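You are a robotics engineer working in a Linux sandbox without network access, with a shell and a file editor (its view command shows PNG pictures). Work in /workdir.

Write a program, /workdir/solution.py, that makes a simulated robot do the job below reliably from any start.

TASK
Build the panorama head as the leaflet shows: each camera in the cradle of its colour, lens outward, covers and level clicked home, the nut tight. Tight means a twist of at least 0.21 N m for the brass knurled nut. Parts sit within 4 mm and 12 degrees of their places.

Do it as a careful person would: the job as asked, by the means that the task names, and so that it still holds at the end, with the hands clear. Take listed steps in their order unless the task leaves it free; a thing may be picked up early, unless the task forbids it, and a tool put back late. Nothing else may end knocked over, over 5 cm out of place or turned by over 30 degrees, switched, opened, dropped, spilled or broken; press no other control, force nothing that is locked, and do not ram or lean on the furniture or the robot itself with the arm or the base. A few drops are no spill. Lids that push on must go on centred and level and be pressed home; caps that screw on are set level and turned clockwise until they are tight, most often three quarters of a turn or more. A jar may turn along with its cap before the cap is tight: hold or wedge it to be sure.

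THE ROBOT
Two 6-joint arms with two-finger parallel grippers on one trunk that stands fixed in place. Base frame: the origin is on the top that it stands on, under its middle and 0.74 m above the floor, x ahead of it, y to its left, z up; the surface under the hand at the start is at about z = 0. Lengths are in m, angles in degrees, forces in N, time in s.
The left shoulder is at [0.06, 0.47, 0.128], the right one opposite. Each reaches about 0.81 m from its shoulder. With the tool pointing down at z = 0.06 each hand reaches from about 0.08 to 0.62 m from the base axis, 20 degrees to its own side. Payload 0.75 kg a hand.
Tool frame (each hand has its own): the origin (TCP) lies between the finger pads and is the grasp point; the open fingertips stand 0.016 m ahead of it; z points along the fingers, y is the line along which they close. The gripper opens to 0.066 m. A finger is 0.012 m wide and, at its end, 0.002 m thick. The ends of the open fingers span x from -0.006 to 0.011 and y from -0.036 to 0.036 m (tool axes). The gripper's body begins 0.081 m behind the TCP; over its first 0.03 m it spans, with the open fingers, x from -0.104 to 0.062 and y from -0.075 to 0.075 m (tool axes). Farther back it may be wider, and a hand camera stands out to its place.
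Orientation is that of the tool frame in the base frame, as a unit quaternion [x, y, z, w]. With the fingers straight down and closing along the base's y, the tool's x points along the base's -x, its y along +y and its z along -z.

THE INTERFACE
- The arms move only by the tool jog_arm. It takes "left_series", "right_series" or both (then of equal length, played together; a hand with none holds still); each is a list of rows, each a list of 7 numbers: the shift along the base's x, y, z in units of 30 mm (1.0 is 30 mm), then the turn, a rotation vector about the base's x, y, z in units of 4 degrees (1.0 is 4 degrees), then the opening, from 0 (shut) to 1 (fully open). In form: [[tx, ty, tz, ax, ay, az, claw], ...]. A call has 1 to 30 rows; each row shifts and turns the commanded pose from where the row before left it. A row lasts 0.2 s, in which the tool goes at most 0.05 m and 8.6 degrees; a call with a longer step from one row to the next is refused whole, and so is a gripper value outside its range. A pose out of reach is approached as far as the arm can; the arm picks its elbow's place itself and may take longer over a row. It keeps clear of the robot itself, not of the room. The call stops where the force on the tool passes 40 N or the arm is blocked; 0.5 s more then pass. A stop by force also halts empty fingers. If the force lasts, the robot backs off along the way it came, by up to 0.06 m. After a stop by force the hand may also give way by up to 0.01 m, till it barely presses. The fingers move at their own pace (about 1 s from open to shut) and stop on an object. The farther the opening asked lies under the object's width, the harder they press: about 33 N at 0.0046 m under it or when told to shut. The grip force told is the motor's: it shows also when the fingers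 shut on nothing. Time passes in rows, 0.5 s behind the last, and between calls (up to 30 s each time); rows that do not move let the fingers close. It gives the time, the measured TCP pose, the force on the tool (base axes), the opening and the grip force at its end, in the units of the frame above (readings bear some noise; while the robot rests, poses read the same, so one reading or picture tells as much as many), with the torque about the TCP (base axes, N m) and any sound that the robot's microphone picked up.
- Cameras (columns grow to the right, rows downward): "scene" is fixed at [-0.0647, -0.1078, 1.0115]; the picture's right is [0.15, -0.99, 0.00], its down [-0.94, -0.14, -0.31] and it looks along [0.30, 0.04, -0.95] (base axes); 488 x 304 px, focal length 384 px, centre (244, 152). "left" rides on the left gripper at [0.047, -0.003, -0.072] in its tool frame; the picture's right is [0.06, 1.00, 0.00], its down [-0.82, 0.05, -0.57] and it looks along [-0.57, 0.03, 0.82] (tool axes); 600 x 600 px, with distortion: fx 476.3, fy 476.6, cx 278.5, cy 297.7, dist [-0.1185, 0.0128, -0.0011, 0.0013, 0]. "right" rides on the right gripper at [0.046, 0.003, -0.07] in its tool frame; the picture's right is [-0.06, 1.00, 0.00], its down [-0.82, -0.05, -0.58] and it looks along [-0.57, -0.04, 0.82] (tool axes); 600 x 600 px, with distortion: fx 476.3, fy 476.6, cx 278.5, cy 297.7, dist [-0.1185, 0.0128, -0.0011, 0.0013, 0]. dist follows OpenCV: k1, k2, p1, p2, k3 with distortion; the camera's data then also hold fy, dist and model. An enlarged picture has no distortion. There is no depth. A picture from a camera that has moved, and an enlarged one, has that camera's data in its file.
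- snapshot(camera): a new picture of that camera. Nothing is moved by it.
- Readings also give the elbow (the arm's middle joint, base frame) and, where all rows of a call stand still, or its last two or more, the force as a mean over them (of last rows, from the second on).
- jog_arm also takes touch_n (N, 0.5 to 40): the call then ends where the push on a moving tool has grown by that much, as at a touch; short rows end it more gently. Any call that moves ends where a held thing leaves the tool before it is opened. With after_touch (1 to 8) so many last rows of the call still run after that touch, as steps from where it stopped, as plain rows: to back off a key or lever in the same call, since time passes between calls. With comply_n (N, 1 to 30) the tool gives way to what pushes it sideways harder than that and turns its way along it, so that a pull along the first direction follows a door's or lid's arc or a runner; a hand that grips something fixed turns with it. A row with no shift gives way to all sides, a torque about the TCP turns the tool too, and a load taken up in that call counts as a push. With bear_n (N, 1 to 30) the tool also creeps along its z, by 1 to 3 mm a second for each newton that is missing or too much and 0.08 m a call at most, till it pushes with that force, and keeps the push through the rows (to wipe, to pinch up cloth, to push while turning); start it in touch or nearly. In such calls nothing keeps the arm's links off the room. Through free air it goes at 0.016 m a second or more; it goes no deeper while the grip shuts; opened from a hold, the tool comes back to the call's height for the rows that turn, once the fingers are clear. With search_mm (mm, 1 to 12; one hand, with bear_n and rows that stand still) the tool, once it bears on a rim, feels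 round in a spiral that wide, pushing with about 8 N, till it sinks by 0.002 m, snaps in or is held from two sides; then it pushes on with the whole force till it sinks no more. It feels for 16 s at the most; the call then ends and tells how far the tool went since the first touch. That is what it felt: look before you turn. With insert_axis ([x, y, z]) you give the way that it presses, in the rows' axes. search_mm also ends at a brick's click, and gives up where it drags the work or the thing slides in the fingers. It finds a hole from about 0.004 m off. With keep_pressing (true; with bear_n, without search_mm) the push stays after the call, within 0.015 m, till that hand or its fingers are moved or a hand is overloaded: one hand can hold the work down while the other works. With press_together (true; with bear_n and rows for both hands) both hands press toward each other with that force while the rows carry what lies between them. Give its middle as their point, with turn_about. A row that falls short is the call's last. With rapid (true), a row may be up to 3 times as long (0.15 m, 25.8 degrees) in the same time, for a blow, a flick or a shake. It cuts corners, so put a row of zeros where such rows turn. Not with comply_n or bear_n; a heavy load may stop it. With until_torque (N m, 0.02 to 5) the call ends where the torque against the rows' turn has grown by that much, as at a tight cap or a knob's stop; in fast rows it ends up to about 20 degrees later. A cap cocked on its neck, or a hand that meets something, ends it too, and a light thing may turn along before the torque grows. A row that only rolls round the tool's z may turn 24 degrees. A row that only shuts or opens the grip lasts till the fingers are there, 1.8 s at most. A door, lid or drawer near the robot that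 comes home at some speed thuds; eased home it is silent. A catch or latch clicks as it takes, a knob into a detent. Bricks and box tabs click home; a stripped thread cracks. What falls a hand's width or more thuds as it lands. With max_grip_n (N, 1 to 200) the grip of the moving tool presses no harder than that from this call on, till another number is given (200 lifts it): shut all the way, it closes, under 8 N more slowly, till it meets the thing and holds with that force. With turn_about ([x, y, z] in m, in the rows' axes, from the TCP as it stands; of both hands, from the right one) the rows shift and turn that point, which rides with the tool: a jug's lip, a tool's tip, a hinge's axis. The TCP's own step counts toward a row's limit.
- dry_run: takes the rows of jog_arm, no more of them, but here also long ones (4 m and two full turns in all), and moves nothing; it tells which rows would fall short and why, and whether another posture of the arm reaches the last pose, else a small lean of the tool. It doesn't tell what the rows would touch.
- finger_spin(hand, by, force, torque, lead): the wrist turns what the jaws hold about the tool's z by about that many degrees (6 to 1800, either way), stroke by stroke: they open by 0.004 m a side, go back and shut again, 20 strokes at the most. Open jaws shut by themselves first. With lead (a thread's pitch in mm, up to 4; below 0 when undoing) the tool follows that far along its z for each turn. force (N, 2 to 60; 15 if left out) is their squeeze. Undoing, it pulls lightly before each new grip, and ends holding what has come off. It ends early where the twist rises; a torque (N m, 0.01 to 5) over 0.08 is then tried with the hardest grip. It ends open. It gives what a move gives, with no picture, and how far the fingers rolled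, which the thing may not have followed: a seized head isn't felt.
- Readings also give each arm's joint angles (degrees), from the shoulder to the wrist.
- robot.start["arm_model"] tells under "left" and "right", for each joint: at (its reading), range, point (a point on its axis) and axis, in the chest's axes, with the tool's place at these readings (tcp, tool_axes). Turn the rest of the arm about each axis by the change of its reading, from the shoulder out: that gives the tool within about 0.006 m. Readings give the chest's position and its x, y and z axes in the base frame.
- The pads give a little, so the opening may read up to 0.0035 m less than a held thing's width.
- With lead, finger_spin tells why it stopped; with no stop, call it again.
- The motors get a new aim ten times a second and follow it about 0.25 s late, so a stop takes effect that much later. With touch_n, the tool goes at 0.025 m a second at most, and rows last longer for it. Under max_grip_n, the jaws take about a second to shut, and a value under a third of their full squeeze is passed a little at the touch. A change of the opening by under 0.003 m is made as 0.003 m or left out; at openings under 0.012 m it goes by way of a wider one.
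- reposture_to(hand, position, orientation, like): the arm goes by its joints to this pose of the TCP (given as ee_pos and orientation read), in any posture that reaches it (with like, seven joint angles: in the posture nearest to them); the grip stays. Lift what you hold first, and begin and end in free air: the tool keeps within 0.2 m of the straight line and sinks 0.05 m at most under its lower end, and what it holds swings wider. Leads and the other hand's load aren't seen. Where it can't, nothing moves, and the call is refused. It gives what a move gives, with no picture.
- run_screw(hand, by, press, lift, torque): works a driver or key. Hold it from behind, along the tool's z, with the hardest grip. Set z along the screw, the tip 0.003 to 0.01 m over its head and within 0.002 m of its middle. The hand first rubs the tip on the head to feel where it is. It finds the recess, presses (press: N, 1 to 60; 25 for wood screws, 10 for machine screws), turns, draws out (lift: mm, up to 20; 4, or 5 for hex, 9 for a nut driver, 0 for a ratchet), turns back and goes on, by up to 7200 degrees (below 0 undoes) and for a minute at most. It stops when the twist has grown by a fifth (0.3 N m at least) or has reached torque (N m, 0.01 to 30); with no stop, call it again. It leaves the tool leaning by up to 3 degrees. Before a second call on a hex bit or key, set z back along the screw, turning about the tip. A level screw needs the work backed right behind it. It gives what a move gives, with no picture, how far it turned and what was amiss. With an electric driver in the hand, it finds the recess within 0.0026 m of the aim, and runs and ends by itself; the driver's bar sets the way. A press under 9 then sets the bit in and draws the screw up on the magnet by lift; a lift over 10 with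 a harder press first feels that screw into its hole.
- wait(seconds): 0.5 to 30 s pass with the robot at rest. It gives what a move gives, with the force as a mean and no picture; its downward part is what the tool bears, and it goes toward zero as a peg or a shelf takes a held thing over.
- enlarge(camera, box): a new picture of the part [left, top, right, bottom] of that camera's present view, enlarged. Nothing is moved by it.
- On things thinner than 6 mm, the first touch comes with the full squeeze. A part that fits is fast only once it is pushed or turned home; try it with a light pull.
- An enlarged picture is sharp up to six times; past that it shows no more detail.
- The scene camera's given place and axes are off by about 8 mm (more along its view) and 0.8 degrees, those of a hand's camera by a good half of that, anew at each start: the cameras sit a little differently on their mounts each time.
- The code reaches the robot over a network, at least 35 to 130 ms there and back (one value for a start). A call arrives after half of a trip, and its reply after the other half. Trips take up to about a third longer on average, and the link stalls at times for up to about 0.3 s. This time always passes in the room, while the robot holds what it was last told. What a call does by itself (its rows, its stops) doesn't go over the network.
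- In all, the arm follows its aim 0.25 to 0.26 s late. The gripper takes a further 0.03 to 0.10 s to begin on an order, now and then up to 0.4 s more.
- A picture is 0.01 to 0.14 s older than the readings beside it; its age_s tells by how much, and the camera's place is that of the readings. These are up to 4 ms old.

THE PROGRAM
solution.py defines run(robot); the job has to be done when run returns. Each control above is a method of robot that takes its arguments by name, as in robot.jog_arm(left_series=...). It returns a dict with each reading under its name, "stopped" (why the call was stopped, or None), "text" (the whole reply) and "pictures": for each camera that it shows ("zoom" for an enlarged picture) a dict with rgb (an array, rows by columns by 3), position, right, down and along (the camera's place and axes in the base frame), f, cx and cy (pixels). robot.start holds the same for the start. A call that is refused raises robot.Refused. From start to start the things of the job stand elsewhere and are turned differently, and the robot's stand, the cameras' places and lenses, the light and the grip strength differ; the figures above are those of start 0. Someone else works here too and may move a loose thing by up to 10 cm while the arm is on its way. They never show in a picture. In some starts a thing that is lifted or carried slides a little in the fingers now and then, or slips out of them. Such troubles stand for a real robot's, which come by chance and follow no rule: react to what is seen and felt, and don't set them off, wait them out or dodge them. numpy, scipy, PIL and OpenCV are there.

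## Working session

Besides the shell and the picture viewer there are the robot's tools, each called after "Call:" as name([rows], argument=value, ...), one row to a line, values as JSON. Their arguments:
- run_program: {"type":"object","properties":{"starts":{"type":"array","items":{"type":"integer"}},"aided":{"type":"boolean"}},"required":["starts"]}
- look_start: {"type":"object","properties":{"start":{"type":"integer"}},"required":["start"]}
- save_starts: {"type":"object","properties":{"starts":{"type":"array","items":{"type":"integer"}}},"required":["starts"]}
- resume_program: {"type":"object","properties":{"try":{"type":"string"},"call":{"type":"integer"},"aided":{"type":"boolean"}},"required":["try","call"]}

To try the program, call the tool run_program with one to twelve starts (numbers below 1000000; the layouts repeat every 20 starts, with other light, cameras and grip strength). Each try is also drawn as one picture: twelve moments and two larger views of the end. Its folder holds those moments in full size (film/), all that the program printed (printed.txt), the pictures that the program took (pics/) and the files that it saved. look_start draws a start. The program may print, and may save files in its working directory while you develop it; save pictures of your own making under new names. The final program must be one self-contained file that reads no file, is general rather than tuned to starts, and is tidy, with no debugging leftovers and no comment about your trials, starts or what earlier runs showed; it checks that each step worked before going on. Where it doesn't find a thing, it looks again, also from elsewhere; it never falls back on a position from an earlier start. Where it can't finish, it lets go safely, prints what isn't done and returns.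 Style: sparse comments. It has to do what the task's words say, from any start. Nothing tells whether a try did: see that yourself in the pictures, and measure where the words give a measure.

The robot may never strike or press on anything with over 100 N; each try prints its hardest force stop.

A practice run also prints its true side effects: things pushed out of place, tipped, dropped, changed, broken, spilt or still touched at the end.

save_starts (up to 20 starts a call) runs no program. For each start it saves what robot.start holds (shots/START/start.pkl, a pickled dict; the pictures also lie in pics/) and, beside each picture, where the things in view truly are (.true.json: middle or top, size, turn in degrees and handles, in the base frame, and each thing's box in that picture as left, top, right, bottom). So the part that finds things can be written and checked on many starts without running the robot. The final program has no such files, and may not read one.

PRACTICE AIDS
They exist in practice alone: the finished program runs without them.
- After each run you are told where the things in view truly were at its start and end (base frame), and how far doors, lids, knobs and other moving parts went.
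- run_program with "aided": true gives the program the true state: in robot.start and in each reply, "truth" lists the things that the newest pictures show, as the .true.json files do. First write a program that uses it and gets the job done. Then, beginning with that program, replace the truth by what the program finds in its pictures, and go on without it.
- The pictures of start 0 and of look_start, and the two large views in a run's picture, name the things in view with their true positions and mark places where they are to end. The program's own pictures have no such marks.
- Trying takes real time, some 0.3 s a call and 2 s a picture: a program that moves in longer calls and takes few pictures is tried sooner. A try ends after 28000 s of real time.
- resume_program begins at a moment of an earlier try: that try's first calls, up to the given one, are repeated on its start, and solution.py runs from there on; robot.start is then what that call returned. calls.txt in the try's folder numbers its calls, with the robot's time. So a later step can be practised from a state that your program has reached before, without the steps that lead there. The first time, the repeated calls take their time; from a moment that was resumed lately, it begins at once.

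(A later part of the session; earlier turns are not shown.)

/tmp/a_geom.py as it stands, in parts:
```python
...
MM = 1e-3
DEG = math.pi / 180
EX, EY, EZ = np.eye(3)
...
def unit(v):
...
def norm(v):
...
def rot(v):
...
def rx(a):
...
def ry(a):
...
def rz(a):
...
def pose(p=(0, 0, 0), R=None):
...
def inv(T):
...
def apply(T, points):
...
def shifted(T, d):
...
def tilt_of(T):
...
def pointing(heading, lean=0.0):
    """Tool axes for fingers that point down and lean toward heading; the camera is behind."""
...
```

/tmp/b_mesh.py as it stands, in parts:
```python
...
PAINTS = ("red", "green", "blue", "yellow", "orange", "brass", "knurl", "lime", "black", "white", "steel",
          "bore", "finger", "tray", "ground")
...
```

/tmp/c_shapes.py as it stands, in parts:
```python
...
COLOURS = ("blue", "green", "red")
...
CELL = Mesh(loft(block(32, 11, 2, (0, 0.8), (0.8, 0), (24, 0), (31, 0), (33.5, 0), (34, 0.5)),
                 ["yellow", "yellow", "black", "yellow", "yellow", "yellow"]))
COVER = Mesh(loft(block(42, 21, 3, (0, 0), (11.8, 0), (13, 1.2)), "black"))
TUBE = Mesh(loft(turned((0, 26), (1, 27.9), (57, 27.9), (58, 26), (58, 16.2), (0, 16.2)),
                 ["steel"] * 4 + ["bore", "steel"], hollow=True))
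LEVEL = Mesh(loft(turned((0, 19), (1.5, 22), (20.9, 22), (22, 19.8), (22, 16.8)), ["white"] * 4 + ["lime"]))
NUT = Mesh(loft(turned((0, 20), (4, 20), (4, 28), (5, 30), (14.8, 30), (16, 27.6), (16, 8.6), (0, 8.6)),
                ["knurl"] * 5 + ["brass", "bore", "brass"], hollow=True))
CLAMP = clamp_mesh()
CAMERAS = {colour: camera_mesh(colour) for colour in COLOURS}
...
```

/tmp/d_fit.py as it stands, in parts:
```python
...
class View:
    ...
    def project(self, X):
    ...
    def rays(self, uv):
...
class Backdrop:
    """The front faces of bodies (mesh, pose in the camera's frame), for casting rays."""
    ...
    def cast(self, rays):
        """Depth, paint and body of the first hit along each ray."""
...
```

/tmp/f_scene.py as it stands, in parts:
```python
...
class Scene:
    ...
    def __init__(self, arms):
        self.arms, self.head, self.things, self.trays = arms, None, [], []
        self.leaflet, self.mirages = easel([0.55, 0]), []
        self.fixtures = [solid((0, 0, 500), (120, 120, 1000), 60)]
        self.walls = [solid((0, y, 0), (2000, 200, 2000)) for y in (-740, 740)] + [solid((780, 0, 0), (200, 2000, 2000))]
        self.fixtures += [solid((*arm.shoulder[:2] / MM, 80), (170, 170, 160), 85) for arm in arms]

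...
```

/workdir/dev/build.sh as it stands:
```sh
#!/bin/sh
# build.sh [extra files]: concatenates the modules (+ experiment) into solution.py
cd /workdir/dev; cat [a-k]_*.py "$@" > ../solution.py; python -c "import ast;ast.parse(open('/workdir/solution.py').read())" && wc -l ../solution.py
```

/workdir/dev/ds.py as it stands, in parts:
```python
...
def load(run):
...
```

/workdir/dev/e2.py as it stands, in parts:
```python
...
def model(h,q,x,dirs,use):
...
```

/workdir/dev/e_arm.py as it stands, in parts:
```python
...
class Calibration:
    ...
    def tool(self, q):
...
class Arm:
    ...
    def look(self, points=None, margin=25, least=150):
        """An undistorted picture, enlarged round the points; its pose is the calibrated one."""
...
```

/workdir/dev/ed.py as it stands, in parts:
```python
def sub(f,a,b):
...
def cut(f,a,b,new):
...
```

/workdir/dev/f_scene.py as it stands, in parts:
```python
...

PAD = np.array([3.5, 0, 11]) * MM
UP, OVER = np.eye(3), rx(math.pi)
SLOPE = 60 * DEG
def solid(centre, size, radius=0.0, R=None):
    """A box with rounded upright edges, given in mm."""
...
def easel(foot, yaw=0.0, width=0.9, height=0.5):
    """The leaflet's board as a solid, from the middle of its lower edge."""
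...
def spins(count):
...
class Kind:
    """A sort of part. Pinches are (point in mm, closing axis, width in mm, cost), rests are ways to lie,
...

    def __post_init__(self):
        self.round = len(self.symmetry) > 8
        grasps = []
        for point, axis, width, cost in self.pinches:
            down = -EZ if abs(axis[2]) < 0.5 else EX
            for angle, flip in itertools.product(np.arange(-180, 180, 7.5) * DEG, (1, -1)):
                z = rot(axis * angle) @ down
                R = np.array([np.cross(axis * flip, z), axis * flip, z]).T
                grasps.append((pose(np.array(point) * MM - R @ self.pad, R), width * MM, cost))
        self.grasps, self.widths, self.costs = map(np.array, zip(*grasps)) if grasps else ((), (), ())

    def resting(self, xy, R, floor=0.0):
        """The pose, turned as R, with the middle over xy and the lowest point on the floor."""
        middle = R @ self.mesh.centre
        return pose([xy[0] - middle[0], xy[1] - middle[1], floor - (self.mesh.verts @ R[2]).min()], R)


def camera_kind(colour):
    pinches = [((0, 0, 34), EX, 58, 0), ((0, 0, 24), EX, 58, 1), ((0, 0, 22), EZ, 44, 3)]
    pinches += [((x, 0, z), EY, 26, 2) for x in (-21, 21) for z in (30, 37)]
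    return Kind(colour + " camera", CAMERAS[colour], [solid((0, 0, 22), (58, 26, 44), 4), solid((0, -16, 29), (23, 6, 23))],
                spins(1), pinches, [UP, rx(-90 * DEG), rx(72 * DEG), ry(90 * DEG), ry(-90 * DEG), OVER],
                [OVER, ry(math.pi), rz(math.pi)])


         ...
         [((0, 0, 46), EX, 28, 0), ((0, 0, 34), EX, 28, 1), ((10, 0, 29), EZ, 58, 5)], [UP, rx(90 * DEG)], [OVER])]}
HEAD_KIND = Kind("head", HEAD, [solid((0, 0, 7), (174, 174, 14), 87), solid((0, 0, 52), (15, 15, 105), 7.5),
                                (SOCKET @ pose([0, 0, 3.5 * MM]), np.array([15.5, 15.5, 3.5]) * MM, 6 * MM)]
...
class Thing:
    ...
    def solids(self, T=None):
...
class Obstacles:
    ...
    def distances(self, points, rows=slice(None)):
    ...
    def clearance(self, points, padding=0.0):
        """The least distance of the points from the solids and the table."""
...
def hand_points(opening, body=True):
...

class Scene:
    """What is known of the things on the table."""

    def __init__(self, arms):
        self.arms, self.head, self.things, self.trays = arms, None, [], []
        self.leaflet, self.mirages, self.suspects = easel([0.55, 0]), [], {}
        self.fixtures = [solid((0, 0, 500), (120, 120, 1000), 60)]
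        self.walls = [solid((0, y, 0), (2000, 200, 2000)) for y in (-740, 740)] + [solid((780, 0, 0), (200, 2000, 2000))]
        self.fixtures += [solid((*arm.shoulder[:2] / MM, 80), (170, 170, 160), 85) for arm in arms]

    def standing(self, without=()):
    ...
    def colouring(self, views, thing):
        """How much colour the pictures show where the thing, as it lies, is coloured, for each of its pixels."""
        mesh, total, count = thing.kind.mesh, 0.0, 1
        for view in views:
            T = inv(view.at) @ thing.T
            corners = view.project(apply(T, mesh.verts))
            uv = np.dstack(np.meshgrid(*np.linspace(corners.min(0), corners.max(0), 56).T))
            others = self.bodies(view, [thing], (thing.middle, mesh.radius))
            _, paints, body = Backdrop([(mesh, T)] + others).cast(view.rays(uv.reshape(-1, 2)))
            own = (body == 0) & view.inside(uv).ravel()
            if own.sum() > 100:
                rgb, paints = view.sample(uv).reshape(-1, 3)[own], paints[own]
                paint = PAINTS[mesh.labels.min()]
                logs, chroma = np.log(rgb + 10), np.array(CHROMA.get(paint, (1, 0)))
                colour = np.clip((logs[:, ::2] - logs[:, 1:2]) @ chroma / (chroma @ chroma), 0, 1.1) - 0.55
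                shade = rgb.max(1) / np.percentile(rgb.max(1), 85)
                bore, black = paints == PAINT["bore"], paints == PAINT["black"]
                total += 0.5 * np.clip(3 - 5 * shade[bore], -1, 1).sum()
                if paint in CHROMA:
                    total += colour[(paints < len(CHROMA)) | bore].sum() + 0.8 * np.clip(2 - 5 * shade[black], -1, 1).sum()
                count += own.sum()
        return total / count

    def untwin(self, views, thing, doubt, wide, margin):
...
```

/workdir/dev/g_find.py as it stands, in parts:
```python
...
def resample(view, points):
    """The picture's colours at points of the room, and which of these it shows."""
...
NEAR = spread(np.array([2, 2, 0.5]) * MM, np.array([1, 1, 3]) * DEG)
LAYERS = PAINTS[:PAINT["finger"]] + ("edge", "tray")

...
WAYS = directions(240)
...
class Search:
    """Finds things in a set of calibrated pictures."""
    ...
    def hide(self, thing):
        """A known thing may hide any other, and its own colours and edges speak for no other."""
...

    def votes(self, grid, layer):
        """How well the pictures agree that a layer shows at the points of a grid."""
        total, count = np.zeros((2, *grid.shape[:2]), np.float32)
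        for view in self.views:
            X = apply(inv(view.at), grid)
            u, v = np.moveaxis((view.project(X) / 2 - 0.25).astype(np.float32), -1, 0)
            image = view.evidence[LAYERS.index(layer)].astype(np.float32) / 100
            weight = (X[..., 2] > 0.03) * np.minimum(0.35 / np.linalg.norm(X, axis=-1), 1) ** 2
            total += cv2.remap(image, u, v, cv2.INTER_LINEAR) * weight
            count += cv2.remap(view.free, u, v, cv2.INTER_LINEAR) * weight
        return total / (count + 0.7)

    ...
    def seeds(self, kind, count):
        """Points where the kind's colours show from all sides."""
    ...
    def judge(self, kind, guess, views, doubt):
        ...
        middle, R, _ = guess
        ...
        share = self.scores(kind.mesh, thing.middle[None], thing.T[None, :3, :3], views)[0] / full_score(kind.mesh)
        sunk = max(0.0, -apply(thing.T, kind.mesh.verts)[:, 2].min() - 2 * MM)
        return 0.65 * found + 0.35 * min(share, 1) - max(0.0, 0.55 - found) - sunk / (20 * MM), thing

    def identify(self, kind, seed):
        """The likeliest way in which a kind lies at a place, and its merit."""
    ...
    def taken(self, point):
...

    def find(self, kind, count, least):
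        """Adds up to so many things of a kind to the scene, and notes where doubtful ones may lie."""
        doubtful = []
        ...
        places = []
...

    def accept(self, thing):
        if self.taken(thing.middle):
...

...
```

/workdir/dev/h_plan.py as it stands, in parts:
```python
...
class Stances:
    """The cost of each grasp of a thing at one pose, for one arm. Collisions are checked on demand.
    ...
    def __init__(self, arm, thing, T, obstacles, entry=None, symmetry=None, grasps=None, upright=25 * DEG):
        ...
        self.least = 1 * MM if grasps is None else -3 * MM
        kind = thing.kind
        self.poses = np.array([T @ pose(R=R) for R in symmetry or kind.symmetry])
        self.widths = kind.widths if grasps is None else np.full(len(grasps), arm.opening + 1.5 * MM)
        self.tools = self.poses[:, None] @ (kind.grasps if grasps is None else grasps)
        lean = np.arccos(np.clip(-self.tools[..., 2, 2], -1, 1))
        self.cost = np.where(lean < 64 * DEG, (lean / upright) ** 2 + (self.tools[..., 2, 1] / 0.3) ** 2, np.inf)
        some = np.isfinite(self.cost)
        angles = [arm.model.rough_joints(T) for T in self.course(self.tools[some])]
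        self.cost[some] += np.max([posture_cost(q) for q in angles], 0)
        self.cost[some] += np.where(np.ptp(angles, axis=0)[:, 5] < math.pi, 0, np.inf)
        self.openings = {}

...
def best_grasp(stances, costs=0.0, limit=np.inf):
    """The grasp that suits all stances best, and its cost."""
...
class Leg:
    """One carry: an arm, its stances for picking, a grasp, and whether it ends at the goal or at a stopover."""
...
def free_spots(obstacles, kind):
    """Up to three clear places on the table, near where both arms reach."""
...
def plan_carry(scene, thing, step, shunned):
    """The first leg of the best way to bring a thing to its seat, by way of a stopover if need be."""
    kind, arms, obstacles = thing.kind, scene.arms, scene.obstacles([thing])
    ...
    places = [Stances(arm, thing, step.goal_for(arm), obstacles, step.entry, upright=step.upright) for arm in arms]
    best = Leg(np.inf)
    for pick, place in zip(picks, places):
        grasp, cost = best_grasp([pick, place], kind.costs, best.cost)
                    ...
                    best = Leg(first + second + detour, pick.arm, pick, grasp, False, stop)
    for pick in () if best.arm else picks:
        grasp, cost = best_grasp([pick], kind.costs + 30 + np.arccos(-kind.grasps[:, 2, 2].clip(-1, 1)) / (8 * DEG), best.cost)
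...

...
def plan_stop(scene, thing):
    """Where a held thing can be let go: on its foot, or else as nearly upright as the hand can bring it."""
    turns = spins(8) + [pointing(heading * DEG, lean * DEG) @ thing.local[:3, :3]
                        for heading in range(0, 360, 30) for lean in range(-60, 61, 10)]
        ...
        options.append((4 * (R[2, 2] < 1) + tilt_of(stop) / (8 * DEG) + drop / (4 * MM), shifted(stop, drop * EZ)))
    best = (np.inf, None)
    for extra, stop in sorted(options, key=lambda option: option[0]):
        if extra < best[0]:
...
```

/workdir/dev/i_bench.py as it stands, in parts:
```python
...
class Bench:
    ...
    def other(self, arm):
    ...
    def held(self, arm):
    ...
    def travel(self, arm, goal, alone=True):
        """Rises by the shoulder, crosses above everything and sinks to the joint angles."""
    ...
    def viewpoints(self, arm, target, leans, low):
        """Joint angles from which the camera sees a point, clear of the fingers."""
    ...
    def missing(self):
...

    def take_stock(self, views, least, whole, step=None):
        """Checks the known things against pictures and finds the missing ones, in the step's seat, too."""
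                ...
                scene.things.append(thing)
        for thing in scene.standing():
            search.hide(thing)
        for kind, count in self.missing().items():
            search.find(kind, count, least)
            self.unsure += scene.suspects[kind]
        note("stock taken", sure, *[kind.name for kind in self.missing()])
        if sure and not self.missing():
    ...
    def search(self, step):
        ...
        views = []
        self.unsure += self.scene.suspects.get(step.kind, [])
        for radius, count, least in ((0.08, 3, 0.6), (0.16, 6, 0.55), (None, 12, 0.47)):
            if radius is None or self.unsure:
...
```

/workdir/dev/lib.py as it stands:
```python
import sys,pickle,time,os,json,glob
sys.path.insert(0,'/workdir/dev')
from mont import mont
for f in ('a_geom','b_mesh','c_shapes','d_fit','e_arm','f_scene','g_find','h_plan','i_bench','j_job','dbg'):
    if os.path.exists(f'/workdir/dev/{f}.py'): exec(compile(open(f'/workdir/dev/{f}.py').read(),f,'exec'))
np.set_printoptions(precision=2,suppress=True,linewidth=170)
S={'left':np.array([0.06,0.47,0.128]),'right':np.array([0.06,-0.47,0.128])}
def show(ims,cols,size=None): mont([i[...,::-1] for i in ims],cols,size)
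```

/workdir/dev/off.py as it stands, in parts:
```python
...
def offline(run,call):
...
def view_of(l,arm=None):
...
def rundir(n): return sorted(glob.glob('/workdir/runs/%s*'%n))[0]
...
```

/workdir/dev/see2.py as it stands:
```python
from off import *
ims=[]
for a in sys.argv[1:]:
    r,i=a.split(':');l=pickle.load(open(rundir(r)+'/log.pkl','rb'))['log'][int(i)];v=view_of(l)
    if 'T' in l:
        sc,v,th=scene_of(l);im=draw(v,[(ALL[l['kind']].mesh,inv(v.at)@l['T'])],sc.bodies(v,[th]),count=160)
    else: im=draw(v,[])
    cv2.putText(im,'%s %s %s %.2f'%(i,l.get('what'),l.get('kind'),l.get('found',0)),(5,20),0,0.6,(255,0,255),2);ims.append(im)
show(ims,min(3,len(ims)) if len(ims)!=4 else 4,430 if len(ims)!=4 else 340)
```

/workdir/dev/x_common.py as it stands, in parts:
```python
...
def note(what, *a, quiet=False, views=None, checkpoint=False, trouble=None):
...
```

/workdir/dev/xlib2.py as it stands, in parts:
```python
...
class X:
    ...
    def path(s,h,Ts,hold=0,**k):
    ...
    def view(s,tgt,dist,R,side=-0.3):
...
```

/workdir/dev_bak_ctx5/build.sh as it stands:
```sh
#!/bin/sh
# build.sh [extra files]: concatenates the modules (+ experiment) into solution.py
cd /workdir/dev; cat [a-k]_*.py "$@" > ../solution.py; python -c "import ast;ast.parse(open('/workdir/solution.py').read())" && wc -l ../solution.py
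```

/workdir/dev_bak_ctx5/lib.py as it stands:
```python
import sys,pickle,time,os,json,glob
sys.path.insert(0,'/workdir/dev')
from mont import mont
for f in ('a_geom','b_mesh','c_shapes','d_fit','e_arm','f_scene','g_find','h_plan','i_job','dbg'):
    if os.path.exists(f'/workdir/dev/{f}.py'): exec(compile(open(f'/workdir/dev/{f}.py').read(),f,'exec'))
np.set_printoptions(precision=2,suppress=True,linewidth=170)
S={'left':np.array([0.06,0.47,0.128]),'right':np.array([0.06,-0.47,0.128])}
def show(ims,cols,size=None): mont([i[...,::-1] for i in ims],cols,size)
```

View /workdir/pics/a.png

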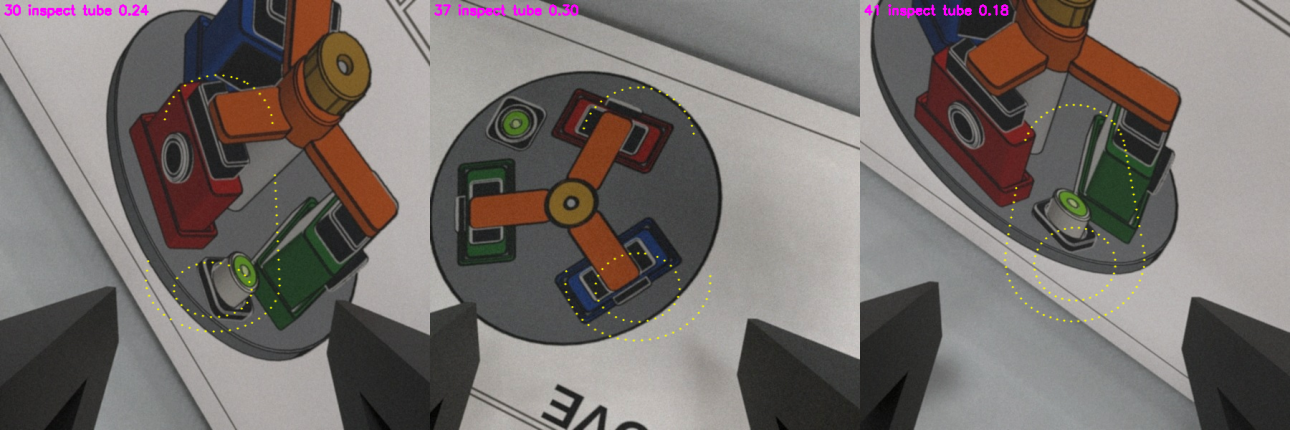

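```bash
cd /workdir/dev; cat off.py; cat > crop.py <<'E'
from off import *
# crop.py RUN x y z radius idx... : crops of logged views round a point (mm)
r=sys.argv[1];p=np.array(list(map(float,sys.argv[2:5])))*MM;rad=float(sys.argv[5])*MM
L=pickle.load(open(rundir(r)+'/log.pkl','rb'))['log'];ims=[]
for i in sys.argv[6:]:
    v=view_of(L[int(i)]);X=apply(inv(v.at),p);u=v.project(X);s=rad*v.f/X[2]
    M=np.array([[200/s,0,200-u[0]*200/s],[0,200/s,200-u[1]*200/s]])
    ims.append(cv2.warpAffine(np.clip(v.rgb,0,255).astype(np.uint8),M,(400,400),flags=cv2.INTER_CUBIC))
cv2.imwrite('/workdir/pics/a.png',np.hstack(ims)[...,::-1])
E
python crop.py 031_start35 333 -66 19 60 27 28 29
```

```text
from lib import *
exec(open('/workdir/dev/x_common.py').read())
import lib;lib.note=lambda *a,**k:None
class Dummy: pass
def offline(run,call):
    L=pickle.load(open(f'/workdir/runs/{run}/log.pkl','rb'));r=Dummy();r.start=L['calls'][call-1-L.get('first',0)][2]
    if 'left_ee_pos' not in r.start: r.start=[c[2] for c in L['calls'][:call] if 'left_ee_pos' in c[2]][-1]
    return restore(r,run,call),L
def view_of(l,arm=None):
    v=View.__new__(View);v.rgb=cv2.imdecode(l['jpg'],1)[...,::-1].astype(np.float32);v.f,v.c,v.at,v.q,v.tool,v.opening=(l[k] for k in('f','c','at','q','tool','opening'))
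    v.size=np.array(v.rgb.shape[1::-1]);v.light=float(np.percentile(v.rgb[::6,::6].mean(2),80));v.arm=arm;return v
ALL=dict(KINDS,head=HEAD_KIND,**{k.name:k for k in TRAY_KINDS})
def fingers(v): return [(m,inv(v.at)@v.tool@pose([0,s*v.opening/2,0])) for s,m in FINGERS.items()]
def rundir(n): return sorted(glob.glob('/workdir/runs/%s*'%n))[0]
def scene_of(l):
    class A: pass
    sc=Scene([]);v=view_of(l,A());sc.arms=[v.arm];v.arm.T=v.tool;thing=None
    for n,T in l['scene']:
        t=Thing(ALL[n],T)
        if n=='head': sc.head=t
        elif 'tray' in n: sc.trays.append(t)
        else: sc.things.append(t)
        if n==l['kind'] and np.allclose(T,l['T0']): thing=t
    return sc,v,thing
```

View /workdir/pics/a.png

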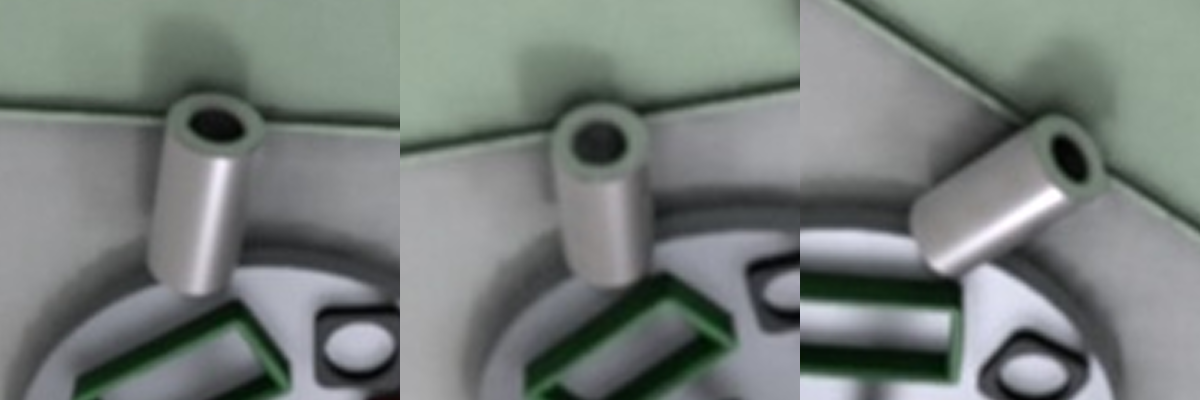

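```bash
cd /workdir/runs; awk '$1>=671 && $1<=712' 031_start36/notes.txt | grep -v "approach\|shows\|head #\|base #" | cut -c1-120 | head -24; awk '$1>=500 && $1<=609' 031_start36/notes.txt | grep "DROP\|PLAN\|borne\|after\|TROUBLE" | cut -c1-110; cd ../dev;  python see2.py $(awk '$1>=683 && $1<=710' ../runs/031_start36/notes.txt | grep "inspect\|in hand" | sed -n '1p;3p;$p' | sed 's/.*#\([0-9]*\).*/031_start36:\1/')
```

```text
 671   ~ heard: thud None
 671 DROP cover 8 25 [ 147.2 -206.4  144.5]
 672 TROUBLE Setback('dropped by the test')
 672 STEP the green camera's cover 2 t=1440 cpu=149
 683 stock 3 0.60 #164..166
 683 twins cover lead 0.00 0.97/0.97 0.82/0.97
 683 candidate cover 0.98 [ 128.4 -192.2    5.8] 1.89
 683 stock taken True
 683 PLAN the green camera's cover right 0.63 True False 1.89 42.0mm
 685 twins cover lead 0.27 1.23/0.96 0.81/0.96
 685 inspect #167 cover found 0.96/0 [-0.3  0.4  1.   0.6  0.7  0.1]
 687 settled 0.90 [-0.1 -0.8 -0.7 -0.3  0.2  0.2] [0.3 1.  1.8]
 688 grip 41.2mm 42.0mm
 691 in hand #168 cover found 0.92/169 [ 0.8 -0.2 -0.1  0.9 -1.2 -0. ]
 693 in hand #171 cover found 0.98/168 [-0.1 -0.2  0.3 -0.9 -0.5 -0.7]
 701 aimed 2.90 19.2mm [ 0.8  2.5 19.2  0.3 -0.9  0.1]
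 702 entered 9.7mm [ 0.8  1.4  9.7 -0.7 -0.6  0.2] [-1.1 -2.4  4.5]
 703 entered 9.4mm [ 1.2  1.9  9.4 -1.1 -0.3  0.1] [-2.5 -5.6  8.2]
 704 down 9.7mm [ 1.2  1.7  9.7  1.3 -0.6 -0.1] [2.5 5.2 7.4]
 706 in hand #174 cover found 0.45/169 [ 0.1  0.   0.1 -0.7  0.6  0.6]
 706 borne 7 8.9mm [ 0.7  1.4  8.9  1.3 -0.7 -0.2] [ 0.9  2.7 11.7] False
 708 down 8.7mm [ 1.3  2.   8.7  1.1 -0.5 -0.2] [-2.9 -5.4 10.7]
 710 in hand #175 cover found 0.47/167 [ 0.2  0.   0.5 -0.8  0.1  0.5]
 710 borne 8 8.5mm [ 0.7  1.8  8.5  1.1 -0.5 -0.2] [ 2.1  3.1 14. ] False
 500 DROP cell 6 54 [369.3 150.  128.6]
 501 TROUBLE Setback('dropped by the test')
 512 PLAN the red camera's cell left 14.56 False True 50.46 32.0mm
 529 PLAN the red camera's cell left 1.81 True False 0.0mm 32.0mm
 536 TROUBLE Setback('it cannot be fitted as it is held')
 557 borne 7 4.0mm [ 1.5  0.2  4.   0.2 -0.1 -0.3] [ 0.6 -2.5 12.5] False
 561 borne 8 4.3mm [ 1.6  0.1  4.3 -1.5 -0.2 -0.5] [ 0.9 -2.2  9.7] False
 565 borne 14 4.0mm [ 1.2 -0.7  4.  -0.6  0.  -0.8] [-0.8  0.  13.7] False
 569 borne 20 4.0mm [ 1.   0.2  4.  -0.5 -0.1 -0.3] [ 0.6 -0.6 16. ] False
 570 TROUBLE Setback('it does not go in')
 574 TROUBLE Setback('it cannot be fitted as it is held')
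 583 PLAN the red camera's cell left 1.39 True False 0.0mm 32.0mm
 605 borne 7 -0.0mm [ 1.1 -0.2 -0.   0.4 -0.1 -0.2] [ 1.2 -2.  11.2] False
 609 after #149 cell found 0.92/0 [ 1.1 -0.1  0.3  0.3  1.  -0.9]
 609 PLAN the blue camera's cover right 0.65 True False 2.81 42.0mm
```

View /workdir/pics/a.png

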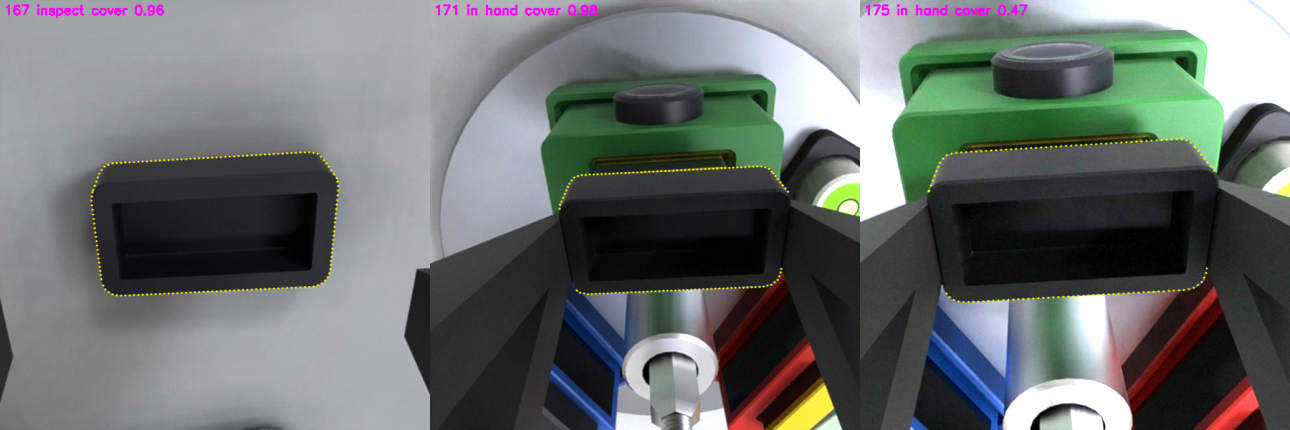

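```bash
cd /workdir/dev; cat > q12.py <<'E'
from off import *
def hollow(v,T,z):
    xs=np.linspace(-15,15,13)
    inner=np.array([(x,y,z) for x in xs for y in(-4.5,-1.5,1.5,4.5)])*MM
    lip=np.array([(x,y,z) for x in xs for y in(-8.2,8.2)])*MM
    n=T[:3,2]*(1 if z else -1);c=n@unit(v.at[:3,3]-T[:3,3])
    if c<0.3: return None
    (a,ok),(b,ok2)=resample(v,apply(T,inner)),resample(v,apply(T,lip))
    if not(ok.all() and ok2.all()): return None
    return math.log((np.percentile(b.mean(1),40)+3)/(np.percentile(a.mean(1),40)+3)),a.mean()
for d in sorted(glob.glob('/workdir/runs/0[23][7801]_*')):
    if not os.path.exists(d+'/points.pkl') or d[14:17]<'027': continue
    L=pickle.load(open(d+'/log.pkl','rb'))['log'];close=[];wide=[]
    for i,l in enumerate(L):
        if l.get('kind')=='cover' and l['what']=='inspect':
            T=l['T'];h=hollow(view_of(l),T,13)
            if h: close.append(h[0])
            for w in L[max(0,i-3):i] if d.endswith('start36') and i>160 else L[:25] if len(wide)<12 else []:
                if 'kind' not in w and (h:=hollow(view_of(w),T,13)) and h[1]<90: wide.append(h[0])
    print(d[14:],'close',*['%.2f'%c for c in close],'| wide',*['%.2f'%c for c in (np.percentile(wide,[0,50,90,100]) if not d.endswith('36') else wide[-8:])] if wide else '')
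E
python q12.py
```

```text
027_start0 close -0.07 -0.04 -0.01 | wide -0.05 0.02 0.17 0.21
027_start14 close -0.00 -0.00 -0.02 | wide -0.12 -0.02 0.03 0.16
027_start2 close -0.00 0.03 -0.00 | wide -0.10 0.00 0.05 0.52
027_start8 close -0.01 -0.04 -0.00 | wide -0.03 0.01 0.05 0.05
028_start1 close -0.03 -0.01 -0.02 | wide -0.03 0.06 0.10 0.13
028_start13 close -0.02 0.01 0.00 | wide -0.07 -0.02 0.01 0.14
028_start18 close -0.02 0.02 -0.03 | wide -0.38 -0.01 0.08 0.46
028_start19 close -0.01 0.04 0.02 -0.04 | wide -0.27 0.00 0.08 0.19
028_start3 close -0.01 -0.02 -0.00 | wide -0.14 0.00 0.07 0.34
028_start9 close -0.03 0.01 | wide -0.34 -0.01 0.05 0.21
030_start24 close 0.01 -0.01 -0.00 -0.02 | wide -0.03 0.01 0.16 0.34
030_start25 close -0.06 0.02 0.01 | wide -0.20 -0.03 0.03 0.05
030_start26 close 0.00 0.01 0.01 -0.07 -0.02 -0.01 1.53 | wide -0.39 0.00 0.18 0.42
030_start30 close -0.03 -0.06 0.02 | wide -0.04 0.03 0.09 0.10
030_start31 close 0.02 0.00 -0.01 -0.01 | wide -0.16 -0.02 0.01 0.03
030_start47 close 0.01 -0.01 -0.07 | wide -0.10 -0.01 0.03 0.25
031_start32 close | wide
031_start35 close | wide
031_start36 close 0.03 -0.00 -0.08 0.94 1.54 0.72 | wide -0.01 0.25 0.02 0.07 -0.00 0.94 0.80 0.55
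031_start37 close | wide
```

```bash
cd /workdir/dev; python - <<'E'
from ed import *
cut('f_scene.py','''    def __post_init__(self):
        self.round''','''    def resting(''','''    def __post_init__(self):
        self.round = len(self.symmetry) > 8
        grasps = []
        for point, axis, width, cost in self.pinches:
            point, spare = np.array(point) * MM, cost >= SPARE
            inward = self.mesh.centre - point
            for angle, flip in itertools.product(np.arange(-180, 180, 15 if spare else 7.5) * DEG, (1, -1)):
                z = rot(axis * angle) @ (-EZ if abs(axis[2]) < 0.5 else EX)
                R = np.array([np.cross(axis * flip, z), axis * flip, z]).T
                if not spare or z @ inward > -4 * MM:
                    grasps.append((pose(point - R @ (PAD_END if spare else self.pad), R), width * MM, cost))
        self.grasps, self.widths, self.costs = map(np.array, zip(*grasps)) if grasps else ((), (), ())

''')
cut('f_scene.py','def camera_kind(colour):','HEAD_KIND = ','''def edge_pinches(size, radius):
    """Spare pinches round the edges and at the middle of each face of a box that stands on the origin."""
    reach = np.array(size) / 2 - [3 + radius / 2, 3 + radius / 2, 3]
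    return [(place * reach + [0, 0, size[2] / 2], UP[k], size[k], SPARE + np.abs(place).sum() / 2)
            for place in np.array(list(itertools.product((-1, 0, 1), repeat=3))) for k in range(3) if not place[k]]


def barrel_pinches(diameter, length, heights):
    """Spare pinches across an upright cylinder, and from end to end."""
    return [((0, 0, z), EX, diameter, SPARE) for z in heights] + [((diameter / 4, 0, length / 2), EZ, length, SPARE + 1)]


def camera_kind(colour):
    pinches = [((0, 0, 34), EX, 58, 0), ((0, 0, 24), EX, 58, 1)]
    pinches += [((x, 0, z), EY, 26, 2.5) for x in (-21, 21) for z in (30, 37)]
    return Kind(colour + " camera", CAMERAS[colour], [solid((0, 0, 22), (58, 26, 44), 4), solid((0, -16, 29), (23, 6, 23))],
                spins(1), pinches + edge_pinches((58, 26, 44), 4),
                [UP, rx(-90 * DEG), rx(72 * DEG), ry(90 * DEG), ry(-90 * DEG), OVER], [OVER, ry(math.pi), rz(math.pi)])


KINDS = {kind.name: kind for kind in [camera_kind(colour) for colour in COLOURS] + [
    Kind("cell", CELL, [solid((0, 0, 17), (32, 11, 34), 2)], spins(2),
         [((0, 0, 32), EX, 32, 0), ((0, 0, 33), EX, 32, 1), ((0, 0, 31.5), EY, 11, 1.5)]
         + [((0, y, z), EX, 32, 1.2) for y in (-3, 3) for z in (20, 30, 32)] + edge_pinches((32, 11, 34), 1),
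         [UP, rx(90 * DEG), ry(90 * DEG), OVER], [OVER]),
    Kind("cover", COVER, [solid((0, 0, 6.5), (42, 21, 13), 3)], spins(2),
         [((0, 0, z), axis, width, cost + extra) for z, cost in ((8.5, 0), (10.5, 0.6), (6.5, 1))
          for axis, width, extra in ((EX, 42, 0), (EY, 21, 0.5))] + edge_pinches((42, 21, 13), 3),
         [UP, rx(90 * DEG), ry(90 * DEG)], [OVER]),
    Kind("clamp", CLAMP, [solid((0, 0, 9), (30, 30, 18), 15)]
         + [solid(R @ [38, 0, 3], (50, 22, 6), 4, R) for R in map(rz, np.radians([30, 150, 270]))], spins(3),
         [((0, 0, z), rz(a * DEG) @ EX, 30, cost + abs(a) / 4) for a in (0, -8, 8) for z, cost in ((13.5, 0), (15.5, 0.8))]
         + [(rz(30 * DEG) @ [reach, 0, 3], rz(30 * DEG) @ EY, 22, SPARE + 1) for reach in (35, 53)], [UP, OVER], []),
    Kind("nut", NUT, [solid((0, 0, 10), (30, 30, 12), 15)], spins(24),
         [((0, 0, 11), EX, 30, 0), ((0, 0, 13), EX, 30, 0.8)] + barrel_pinches(30, 16, (7, 10, 13)),
         [UP, OVER, rx(90 * DEG)], [OVER], (0.3 * MM, 0, PAD[2])),
    Kind("level", LEVEL, [solid((0, 0, 11), (22, 22, 22), 11)], spins(24),
         [((0, 0, 16), EX, 22, 0), ((0, 0, 18), EX, 22, 0.8), ((0, 0, 11), EX, 22, 1)] + barrel_pinches(22, 22, (5, 11, 17)),
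         [UP, rx(90 * DEG), OVER], [OVER]),
    Kind("tube", TUBE, [solid((0, 0, 29), (28, 28, 58), 14)], spins(24),
         [((0, 0, 46), EX, 28, 0), ((0, 0, 34), EX, 28, 1)] + barrel_pinches(28, 58, (29, 53)), [UP, rx(90 * DEG)], [OVER])]}
''')
sub('f_scene.py','''PAD = np.array([3.5, 0, 11]) * MM
''','''PAD, PAD_END = np.array([[3.5, 0, 11], [3.5, 0, 13]]) * MM
SPARE = 4  # from this cost on, a pinch will do to move a thing but not to fit it
''')
sub('f_scene.py','self.leaflet, self.mirages, self.suspects = easel([0.55, 0]), [], {}','self.leaflet, self.mirages = easel([0.55, 0]), []')
sub('f_scene.py','''            _, paints, body = Backdrop([(mesh, T)] + others).cast(view.rays(uv.reshape(-1, 2)))
''','''            rays = view.rays(uv.reshape(-1, 2))
            depth, paints, body = Backdrop([(mesh, T)] + others).cast(rays)
''')
sub('f_scene.py','''                count += own.sum()
        return total / count
''','''                if mesh is COVER:
                    total += hollowness(apply(inv(T), rays[own] * depth[own, None]), rgb.mean(1))
                count += own.sum()
        return total / count
''')
sub('f_scene.py','''class Scene:
''','''def hollowness(points, grey):
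    """How many pixels speak for a cover's hollow, which is shaded unlike its lip, less those against it."""
    x, y, z = np.abs(points.T) / MM
    under = (z < 0.05) & (x < 15)
    hollow, lip = grey[under & (y < 4.8)] + 3, grey[under & (np.abs(y - 8.2) < 1)] + 3
    if min(len(hollow), len(lip)) < 15:
        return 0.0
    contrast = np.abs(np.log(np.percentile(hollow, [25, 70]) / np.percentile(lip, 40))).max()
    return 0.5 * len(hollow) * np.clip((contrast - 0.28) / 0.16, -1, 1)


class Scene:
''')
cut('h_plan.py','''    best = Leg(np.inf)
    for pick, place''','''    for pick in () if best.arm''','''    best, firm = Leg(np.inf), np.where(kind.costs < SPARE, kind.costs, np.inf)
    for pick, place in zip(picks, places):
        grasp, cost = best_grasp([pick, place], firm, best.cost)
        if grasp is not None:
            best = Leg(cost, pick.arm, pick, grasp, True)
    detour = 5.0
    if best.cost < detour + 2:
        return best
    for xy, heading in itertools.product(free_spots(obstacles, kind), spins(1 if kind.round else 12)):
        stop = kind.resting(xy, heading)
        second = min(best_grasp([Stances(place.arm, thing, stop, obstacles, upright=35 * DEG), place], firm, best.cost - detour)[1]
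                     for place in places)
        for pick in picks if second + detour < best.cost else ():
            down = Stances(pick.arm, thing, stop, obstacles, 5 * MM, upright=35 * DEG)
            grasp, first = best_grasp([pick, down], kind.costs, best.cost - detour - second)
            if grasp is not None:
                best = Leg(first + second + detour, pick.arm, pick, grasp, False, stop)
''')
sub('h_plan.py','''    """The first leg of the best way to bring a thing to its seat, by way of a stopover if need be."""''',
'''    """The first leg of the best way to bring a thing to its seat: at once, by way of an upright stopover or,
    failing these, with any grasp that helps to right it."""''')
cut('h_plan.py','''    turns = spins(8) + [pointing''','''    best = (np.inf, None)
    for extra''','''    kind = thing.kind
    turns = [(0, heading @ rest) for rest in kind.rests for heading in spins(12)]
    turns += [(4, pointing(heading * DEG, lean * DEG) @ thing.local[:3, :3])
              for heading in range(0, 360, 30) for lean in range(-60, 61, 10)]
    points, padding = hand_points(thing.parent.opening + 9 * MM)
    options = []
    for xy, (unsteady, R) in itertools.product(free_spots(scene.obstacles(), kind), turns):
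        stop = kind.resting(xy, R)
        drop = max(0.0, 1 * MM - (apply(stop @ inv(thing.local), points)[:, 2] - padding).min())
        options.append((unsteady + tilt_of(stop) / (8 * DEG) + drop / (3 * MM), shifted(stop, drop * EZ)))
''')
sub('h_plan.py','''on its foot, or else as nearly upright as the hand can bring it."""''','''as nearly upright as the hand can bring it, and steady if that can be."""''')
# finder
sub('g_find.py','''        sunk = max(0.0, -apply(thing.T, kind.mesh.verts)[:, 2].min() - 2 * MM)
        return 0.65 * found + 0.35 * min(share, 1) - max(0.0, 0.55 - found) - sunk / (20 * MM), thing
''','''        return 0.65 * found + 0.35 * min(share, 1) - max(0.0, 0.55 - found) - self.unlikely(thing) / (20 * MM), thing

    def unlikely(self, thing):
        """How far a thing floats, or lies in the table or the leaflet."""
        points = apply(thing.T, thing.kind.mesh.verts)
        support = Obstacles([part for other in self.scene.standing() for part in other.solids()]).clearance(points)
        board = Obstacles([self.scene.leaflet]).distances(points).min()
        return np.maximum([support - 4 * MM, -points[:, 2].min() - 2 * MM, -board - 5 * MM], 0).sum()
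''')
cut('g_find.py','''    def find(self, kind, count, least):''','''    def accept(''','''    def find(self, kind, count, least, hints=()):
        """Adds up to so many things of a kind to the scene; returns where doubtful ones may lie."""
        doubtful, places = [], []
        for seed in itertools.chain(hints, self.seeds(kind, 2 * count + 4)):
            merit, thing = (0.0, None) if count == 0 or self.taken(seed) else self.identify(kind, seed)
            note("candidate", kind.name, merit, thing and thing.middle / MM, thing and tilt_of(thing.T) / DEG, quiet=thing is None)
            if merit > PLAIN:
                count -= self.accept(thing)
            elif merit > 0.3:
                doubtful.append((merit, thing))
        for merit, thing in sorted(doubtful, key=lambda option: -option[0]):
            if count and merit > least:
                count -= self.accept(thing)
            elif all(norm(thing.middle - place) > 20 * MM for place in places):
                places.append(thing.middle)
        return places[:count + 1] if count else []

''')
sub('g_find.py','''LAYERS = PAINTS''','''PLAIN = 0.72  # the merit at which a find needs no closer look
LAYERS = PAINTS''')
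cut('i_bench.py','''        for kind, count in self.missing().items():''','''        note("stock taken"''','''        suspects = [(kind, place) for kind, count in self.missing().items() for place in search.find(kind, count, PLAIN)]
        for kind, place in suspects:
            if kind in self.missing() and not search.taken(place):
                self.examine(kind, place, least)
        self.unsure += [place for kind, place in suspects if kind in self.missing()]
''')
sub('i_bench.py','''        self.unsure += self.scene.suspects.get(step.kind, [])
''','')
sub('i_bench.py','((0.08, 3, 0.6),','((0.08, 4, 0.6),')
sub('i_bench.py','''    def take_stock(self''','''    def examine(self, kind, place, least):
        """Seeks a thing in enlarged pictures of a place, taken from several sides."""
        arm = min(self.arms, key=lambda arm: norm(arm.shoulder - place) + bool(self.held(arm)))
        obstacles, options, views = self.scene.obstacles(), [], []
        for q in self.viewpoints(arm, place, (0, 15, 30), 0.14):
            way = unit((arm.model.tool(q) @ arm.model.mount)[:3, 3] - place)
            if way[2] > 0.6:
                options.append((q, way, obstacles.clearance(place + np.outer(np.linspace(0.025, 0.2, 12), way)) < 3 * MM))

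        def worth(option):
            q, way, hidden = option
            apart = min((norm(way - unit(view.at[:3, 3] - place)) for view in views), default=0)
            return apart - hidden - 0.08 * np.abs(q - arm.q).max()

        for _ in range(4 if options else 0):
            self.travel(arm, max(options, key=worth)[0])
            views.append(arm.look(place + (kind.mesh.radius + 0.02) * WAYS, least=280))
        note("close-ups", kind.name, place / MM, views=views)
        search = Search(self.scene, views)
        search.hide_all()
        search.find(kind, 1, least, [place])

    def take_stock(self''')
sub('i_bench.py','''        for thing in scene.standing():
            search.hide(thing)
''','''        search.hide_all()
''')
sub('g_find.py','''    def votes(self''','''    def hide_all(self):
        for thing in self.scene.standing():
            self.hide(thing)

    def votes(self''')
E
cat lib.py; cat > q13.py <<'E'
from off import *
# q13.py RUN checkpoint stepindex view-range kind : offline search + plan
run,call,k,a,b=sys.argv[1],*map(int,sys.argv[2:6])
job,L=offline(run,call);sc=job.scene;step=job.steps[k]
views=[view_of(l,job.arms[l['arm']=='right']) for l in L['log'][a:b+1]]
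import lib
lib.note=lambda w,*a,**k: print(w,*[np.round(x,2) if not isinstance(x,str) and x is not None else x for x in a]) if w=='candidate' and not k.get('quiet') else None
s=Search(sc,views)
for t in [t for t in sc.things if t.parent is None and t.kind is step.kind]: sc.things.remove(t)
s.hide_all();print(s.find(step.kind,job.missing()[step.kind]-sum(0 for _ in()),0.6))
for t in sc.things:
    if t.parent is None and t.kind is step.kind:
        t0=time.time();leg=plan_carry(sc,t,step,[]);print(t.middle/MM,tilt_of(t.T)/DEG,'cost %.1f'%leg.cost,leg.arm and (leg.arm.name,leg.direct,leg.stopover is not None,t.kind.widths[leg.grasp],t.kind.costs[leg.grasp]),'%.1fs'%(time.time()-t0))
E
python -c "
from lib import *
print({k:len(v.grasps) for k,v in KINDS.items()})"; grep "STEP\|stock [0-9]" ../runs/031_start32/notes.txt | awk '$1>=590 && $1<=640' | cut -c1-60;  grep "STEP\|stock [0-9]" ../runs/031_start37/notes.txt | awk '$1>=445 && $1<=530' | cut -c1-60; python q13.py 031_start35 72 1 27 29
```

```text
import sys,pickle,time,os,json,glob
sys.path.insert(0,'/workdir/dev')
from mont import mont
for f in ('a_geom','b_mesh','c_shapes','d_fit','e_arm','f_scene','g_find','h_plan','i_bench','j_job','dbg'):
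    if os.path.exists(f'/workdir/dev/{f}.py'): exec(compile(open(f'/workdir/dev/{f}.py').read(),f,'exec'))
np.set_printoptions(precision=2,suppress=True,linewidth=170)
S={'left':np.array([0.06,0.47,0.128]),'right':np.array([0.06,-0.47,0.128])}
def show(ims,cols,size=None): mont([i[...,::-1] for i in ims],cols,size)
{'blue camera': 1384, 'green camera': 1384, 'red camera': 1384, 'cell': 1776, 'cover': 1512, 'clamp': 626, 'nut': 360, 'level': 442, 'tube': 300}
 605 STEP the green camera's cell 1 t=1444 cpu=237
 605 STEP the green camera's cell 2 t=1444 cpu=247
 614 stock 3 0.60 #153..155
 614 STEP the green camera's cell 3 t=1473 cpu=258
 622 stock 3 0.60 #156..158
 622 STEP the green camera's cell 4 t=1494 cpu=270
 630 stock 3 0.60 #159..161
 630 STEP the green camera's cell 5 t=1515 cpu=281
 638 stock 3 0.60 #162..164
 638 STEP the green camera's cell 6 t=1538 cpu=292
 457 STEP the red camera's cell 1 t=900 cpu=70
 457 STEP the red camera's cell 2 t=900 cpu=73
 466 stock 3 0.60 #109..111
 466 STEP the red camera's cell 3 t=920 cpu=76
 474 stock 3 0.60 #112..114
 474 STEP the red camera's cell 4 t=934 cpu=80
 482 stock 3 0.60 #115..117
 482 STEP the red camera's cell 5 t=949 cpu=83
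 490 stock 3 0.60 #118..120
 490 STEP the red camera's cell 6 t=962 cpu=87
 498 stock 3 0.60 #121..123
 511 STEP the red camera's cell 7 t=1002 cpu=90
 522 stock 3 0.60 #125..127
 522 STEP the red camera's cell 8 t=1019 cpu=94
 530 stock 3 0.60 #128..130
 530 STEP the red camera's cell 9 t=1032 cpu=98
candidate tube 0.56 [331.2 -69.6  17.9] 89.81
candidate tube 0.45 [340.4 -57.7  18.3] 85.04
candidate tube 0.58 [336.4 -67.7  21.3] 82.26
candidate tube 0.11 [488.2 113.4  29. ] 0.0
candidate tube 0.78 [331.8 -66.4  18.3] 78.25
[]
[331.8 -66.4  18.3] 78.25078797687793 cost 7.8 ('right', True, False, np.float64(0.028), np.int64(0)) 0.2s
```

```bash
cd /workdir/dev; python q13.py 031_start32 605 7 153 161 2>&1 | tail -8; python q13.py 031_start37 457 8 109 114 | tail -4;  python q13.py 031_start37 457 8 125 130 | tail -4; python crop.py 031_start32 338 137 10 70 153 154 155
```

```text
candidate cell 0.83 [339.1 153.8   9.3] 90.02
candidate cell 0.76 [338.1 119.    9.9] 89.85
[]
[339.1 153.8   9.3] 90.02224497838098 cost inf None 5.5s
[338.1 119.1   9.9] 89.85145003497202 cost 52.8 ('left', False, False, np.float64(0.032), np.float64(1.2)) 5.6s
candidate cell 0.73 [644.4 331.3  16.1] 89.86
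[]
[644.4 331.3  16.1] 89.85884566427315 cost 52.2 ('left', False, False, np.float64(0.011), np.float64(5.0)) 2.8s
candidate cell 0.87 [507.8 185.5   9.9] 83.92
[]
[507.7 185.5   9.9] 83.9163176234412 cost 48.4 ('left', False, False, np.float64(0.034), np.float64(5.0)) 2.8s
```

View /workdir/pics/a.png

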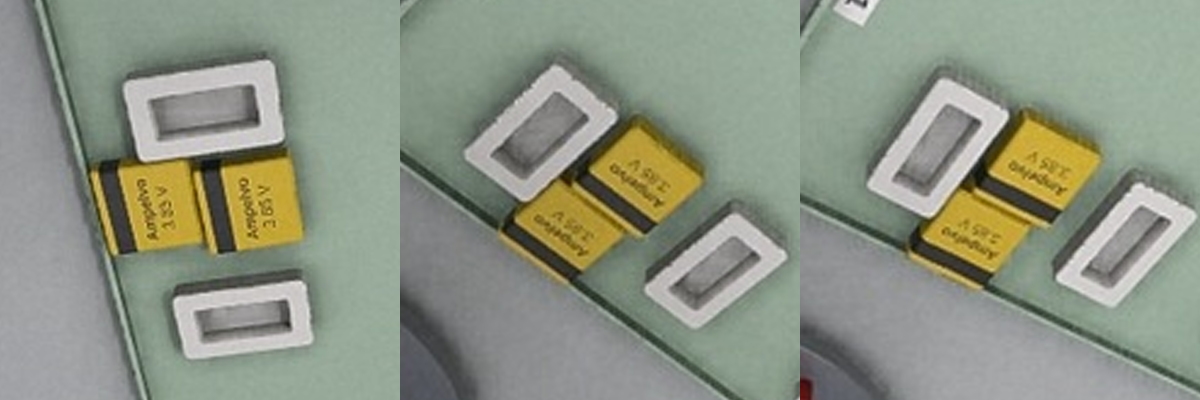

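```bash
cd /workdir/dev; cat > drops.sh <<'E'
#!/bin/sh
for d in /workdir/runs/$1*; do echo "== $d $(grep STEP $d/notes.txt | tail -1 | sed 's/.* t=/t=/') drops $(grep -c DROP $d/notes.txt)"; grep "TROUBLE\|END" $d/notes.txt | grep -v "by the test" | sed 's/TROUBLE Setback//; s/the //g' | cut -c1-${3:-80} | awk '{k=$0; sub(/^ *[0-9]+ /,"",k); if(k!=p)print; p=k}' | tail -${2:-8}; done
E
sh build.sh x_common.py y_drop.py
```

```text
2635 ../solution.py
```

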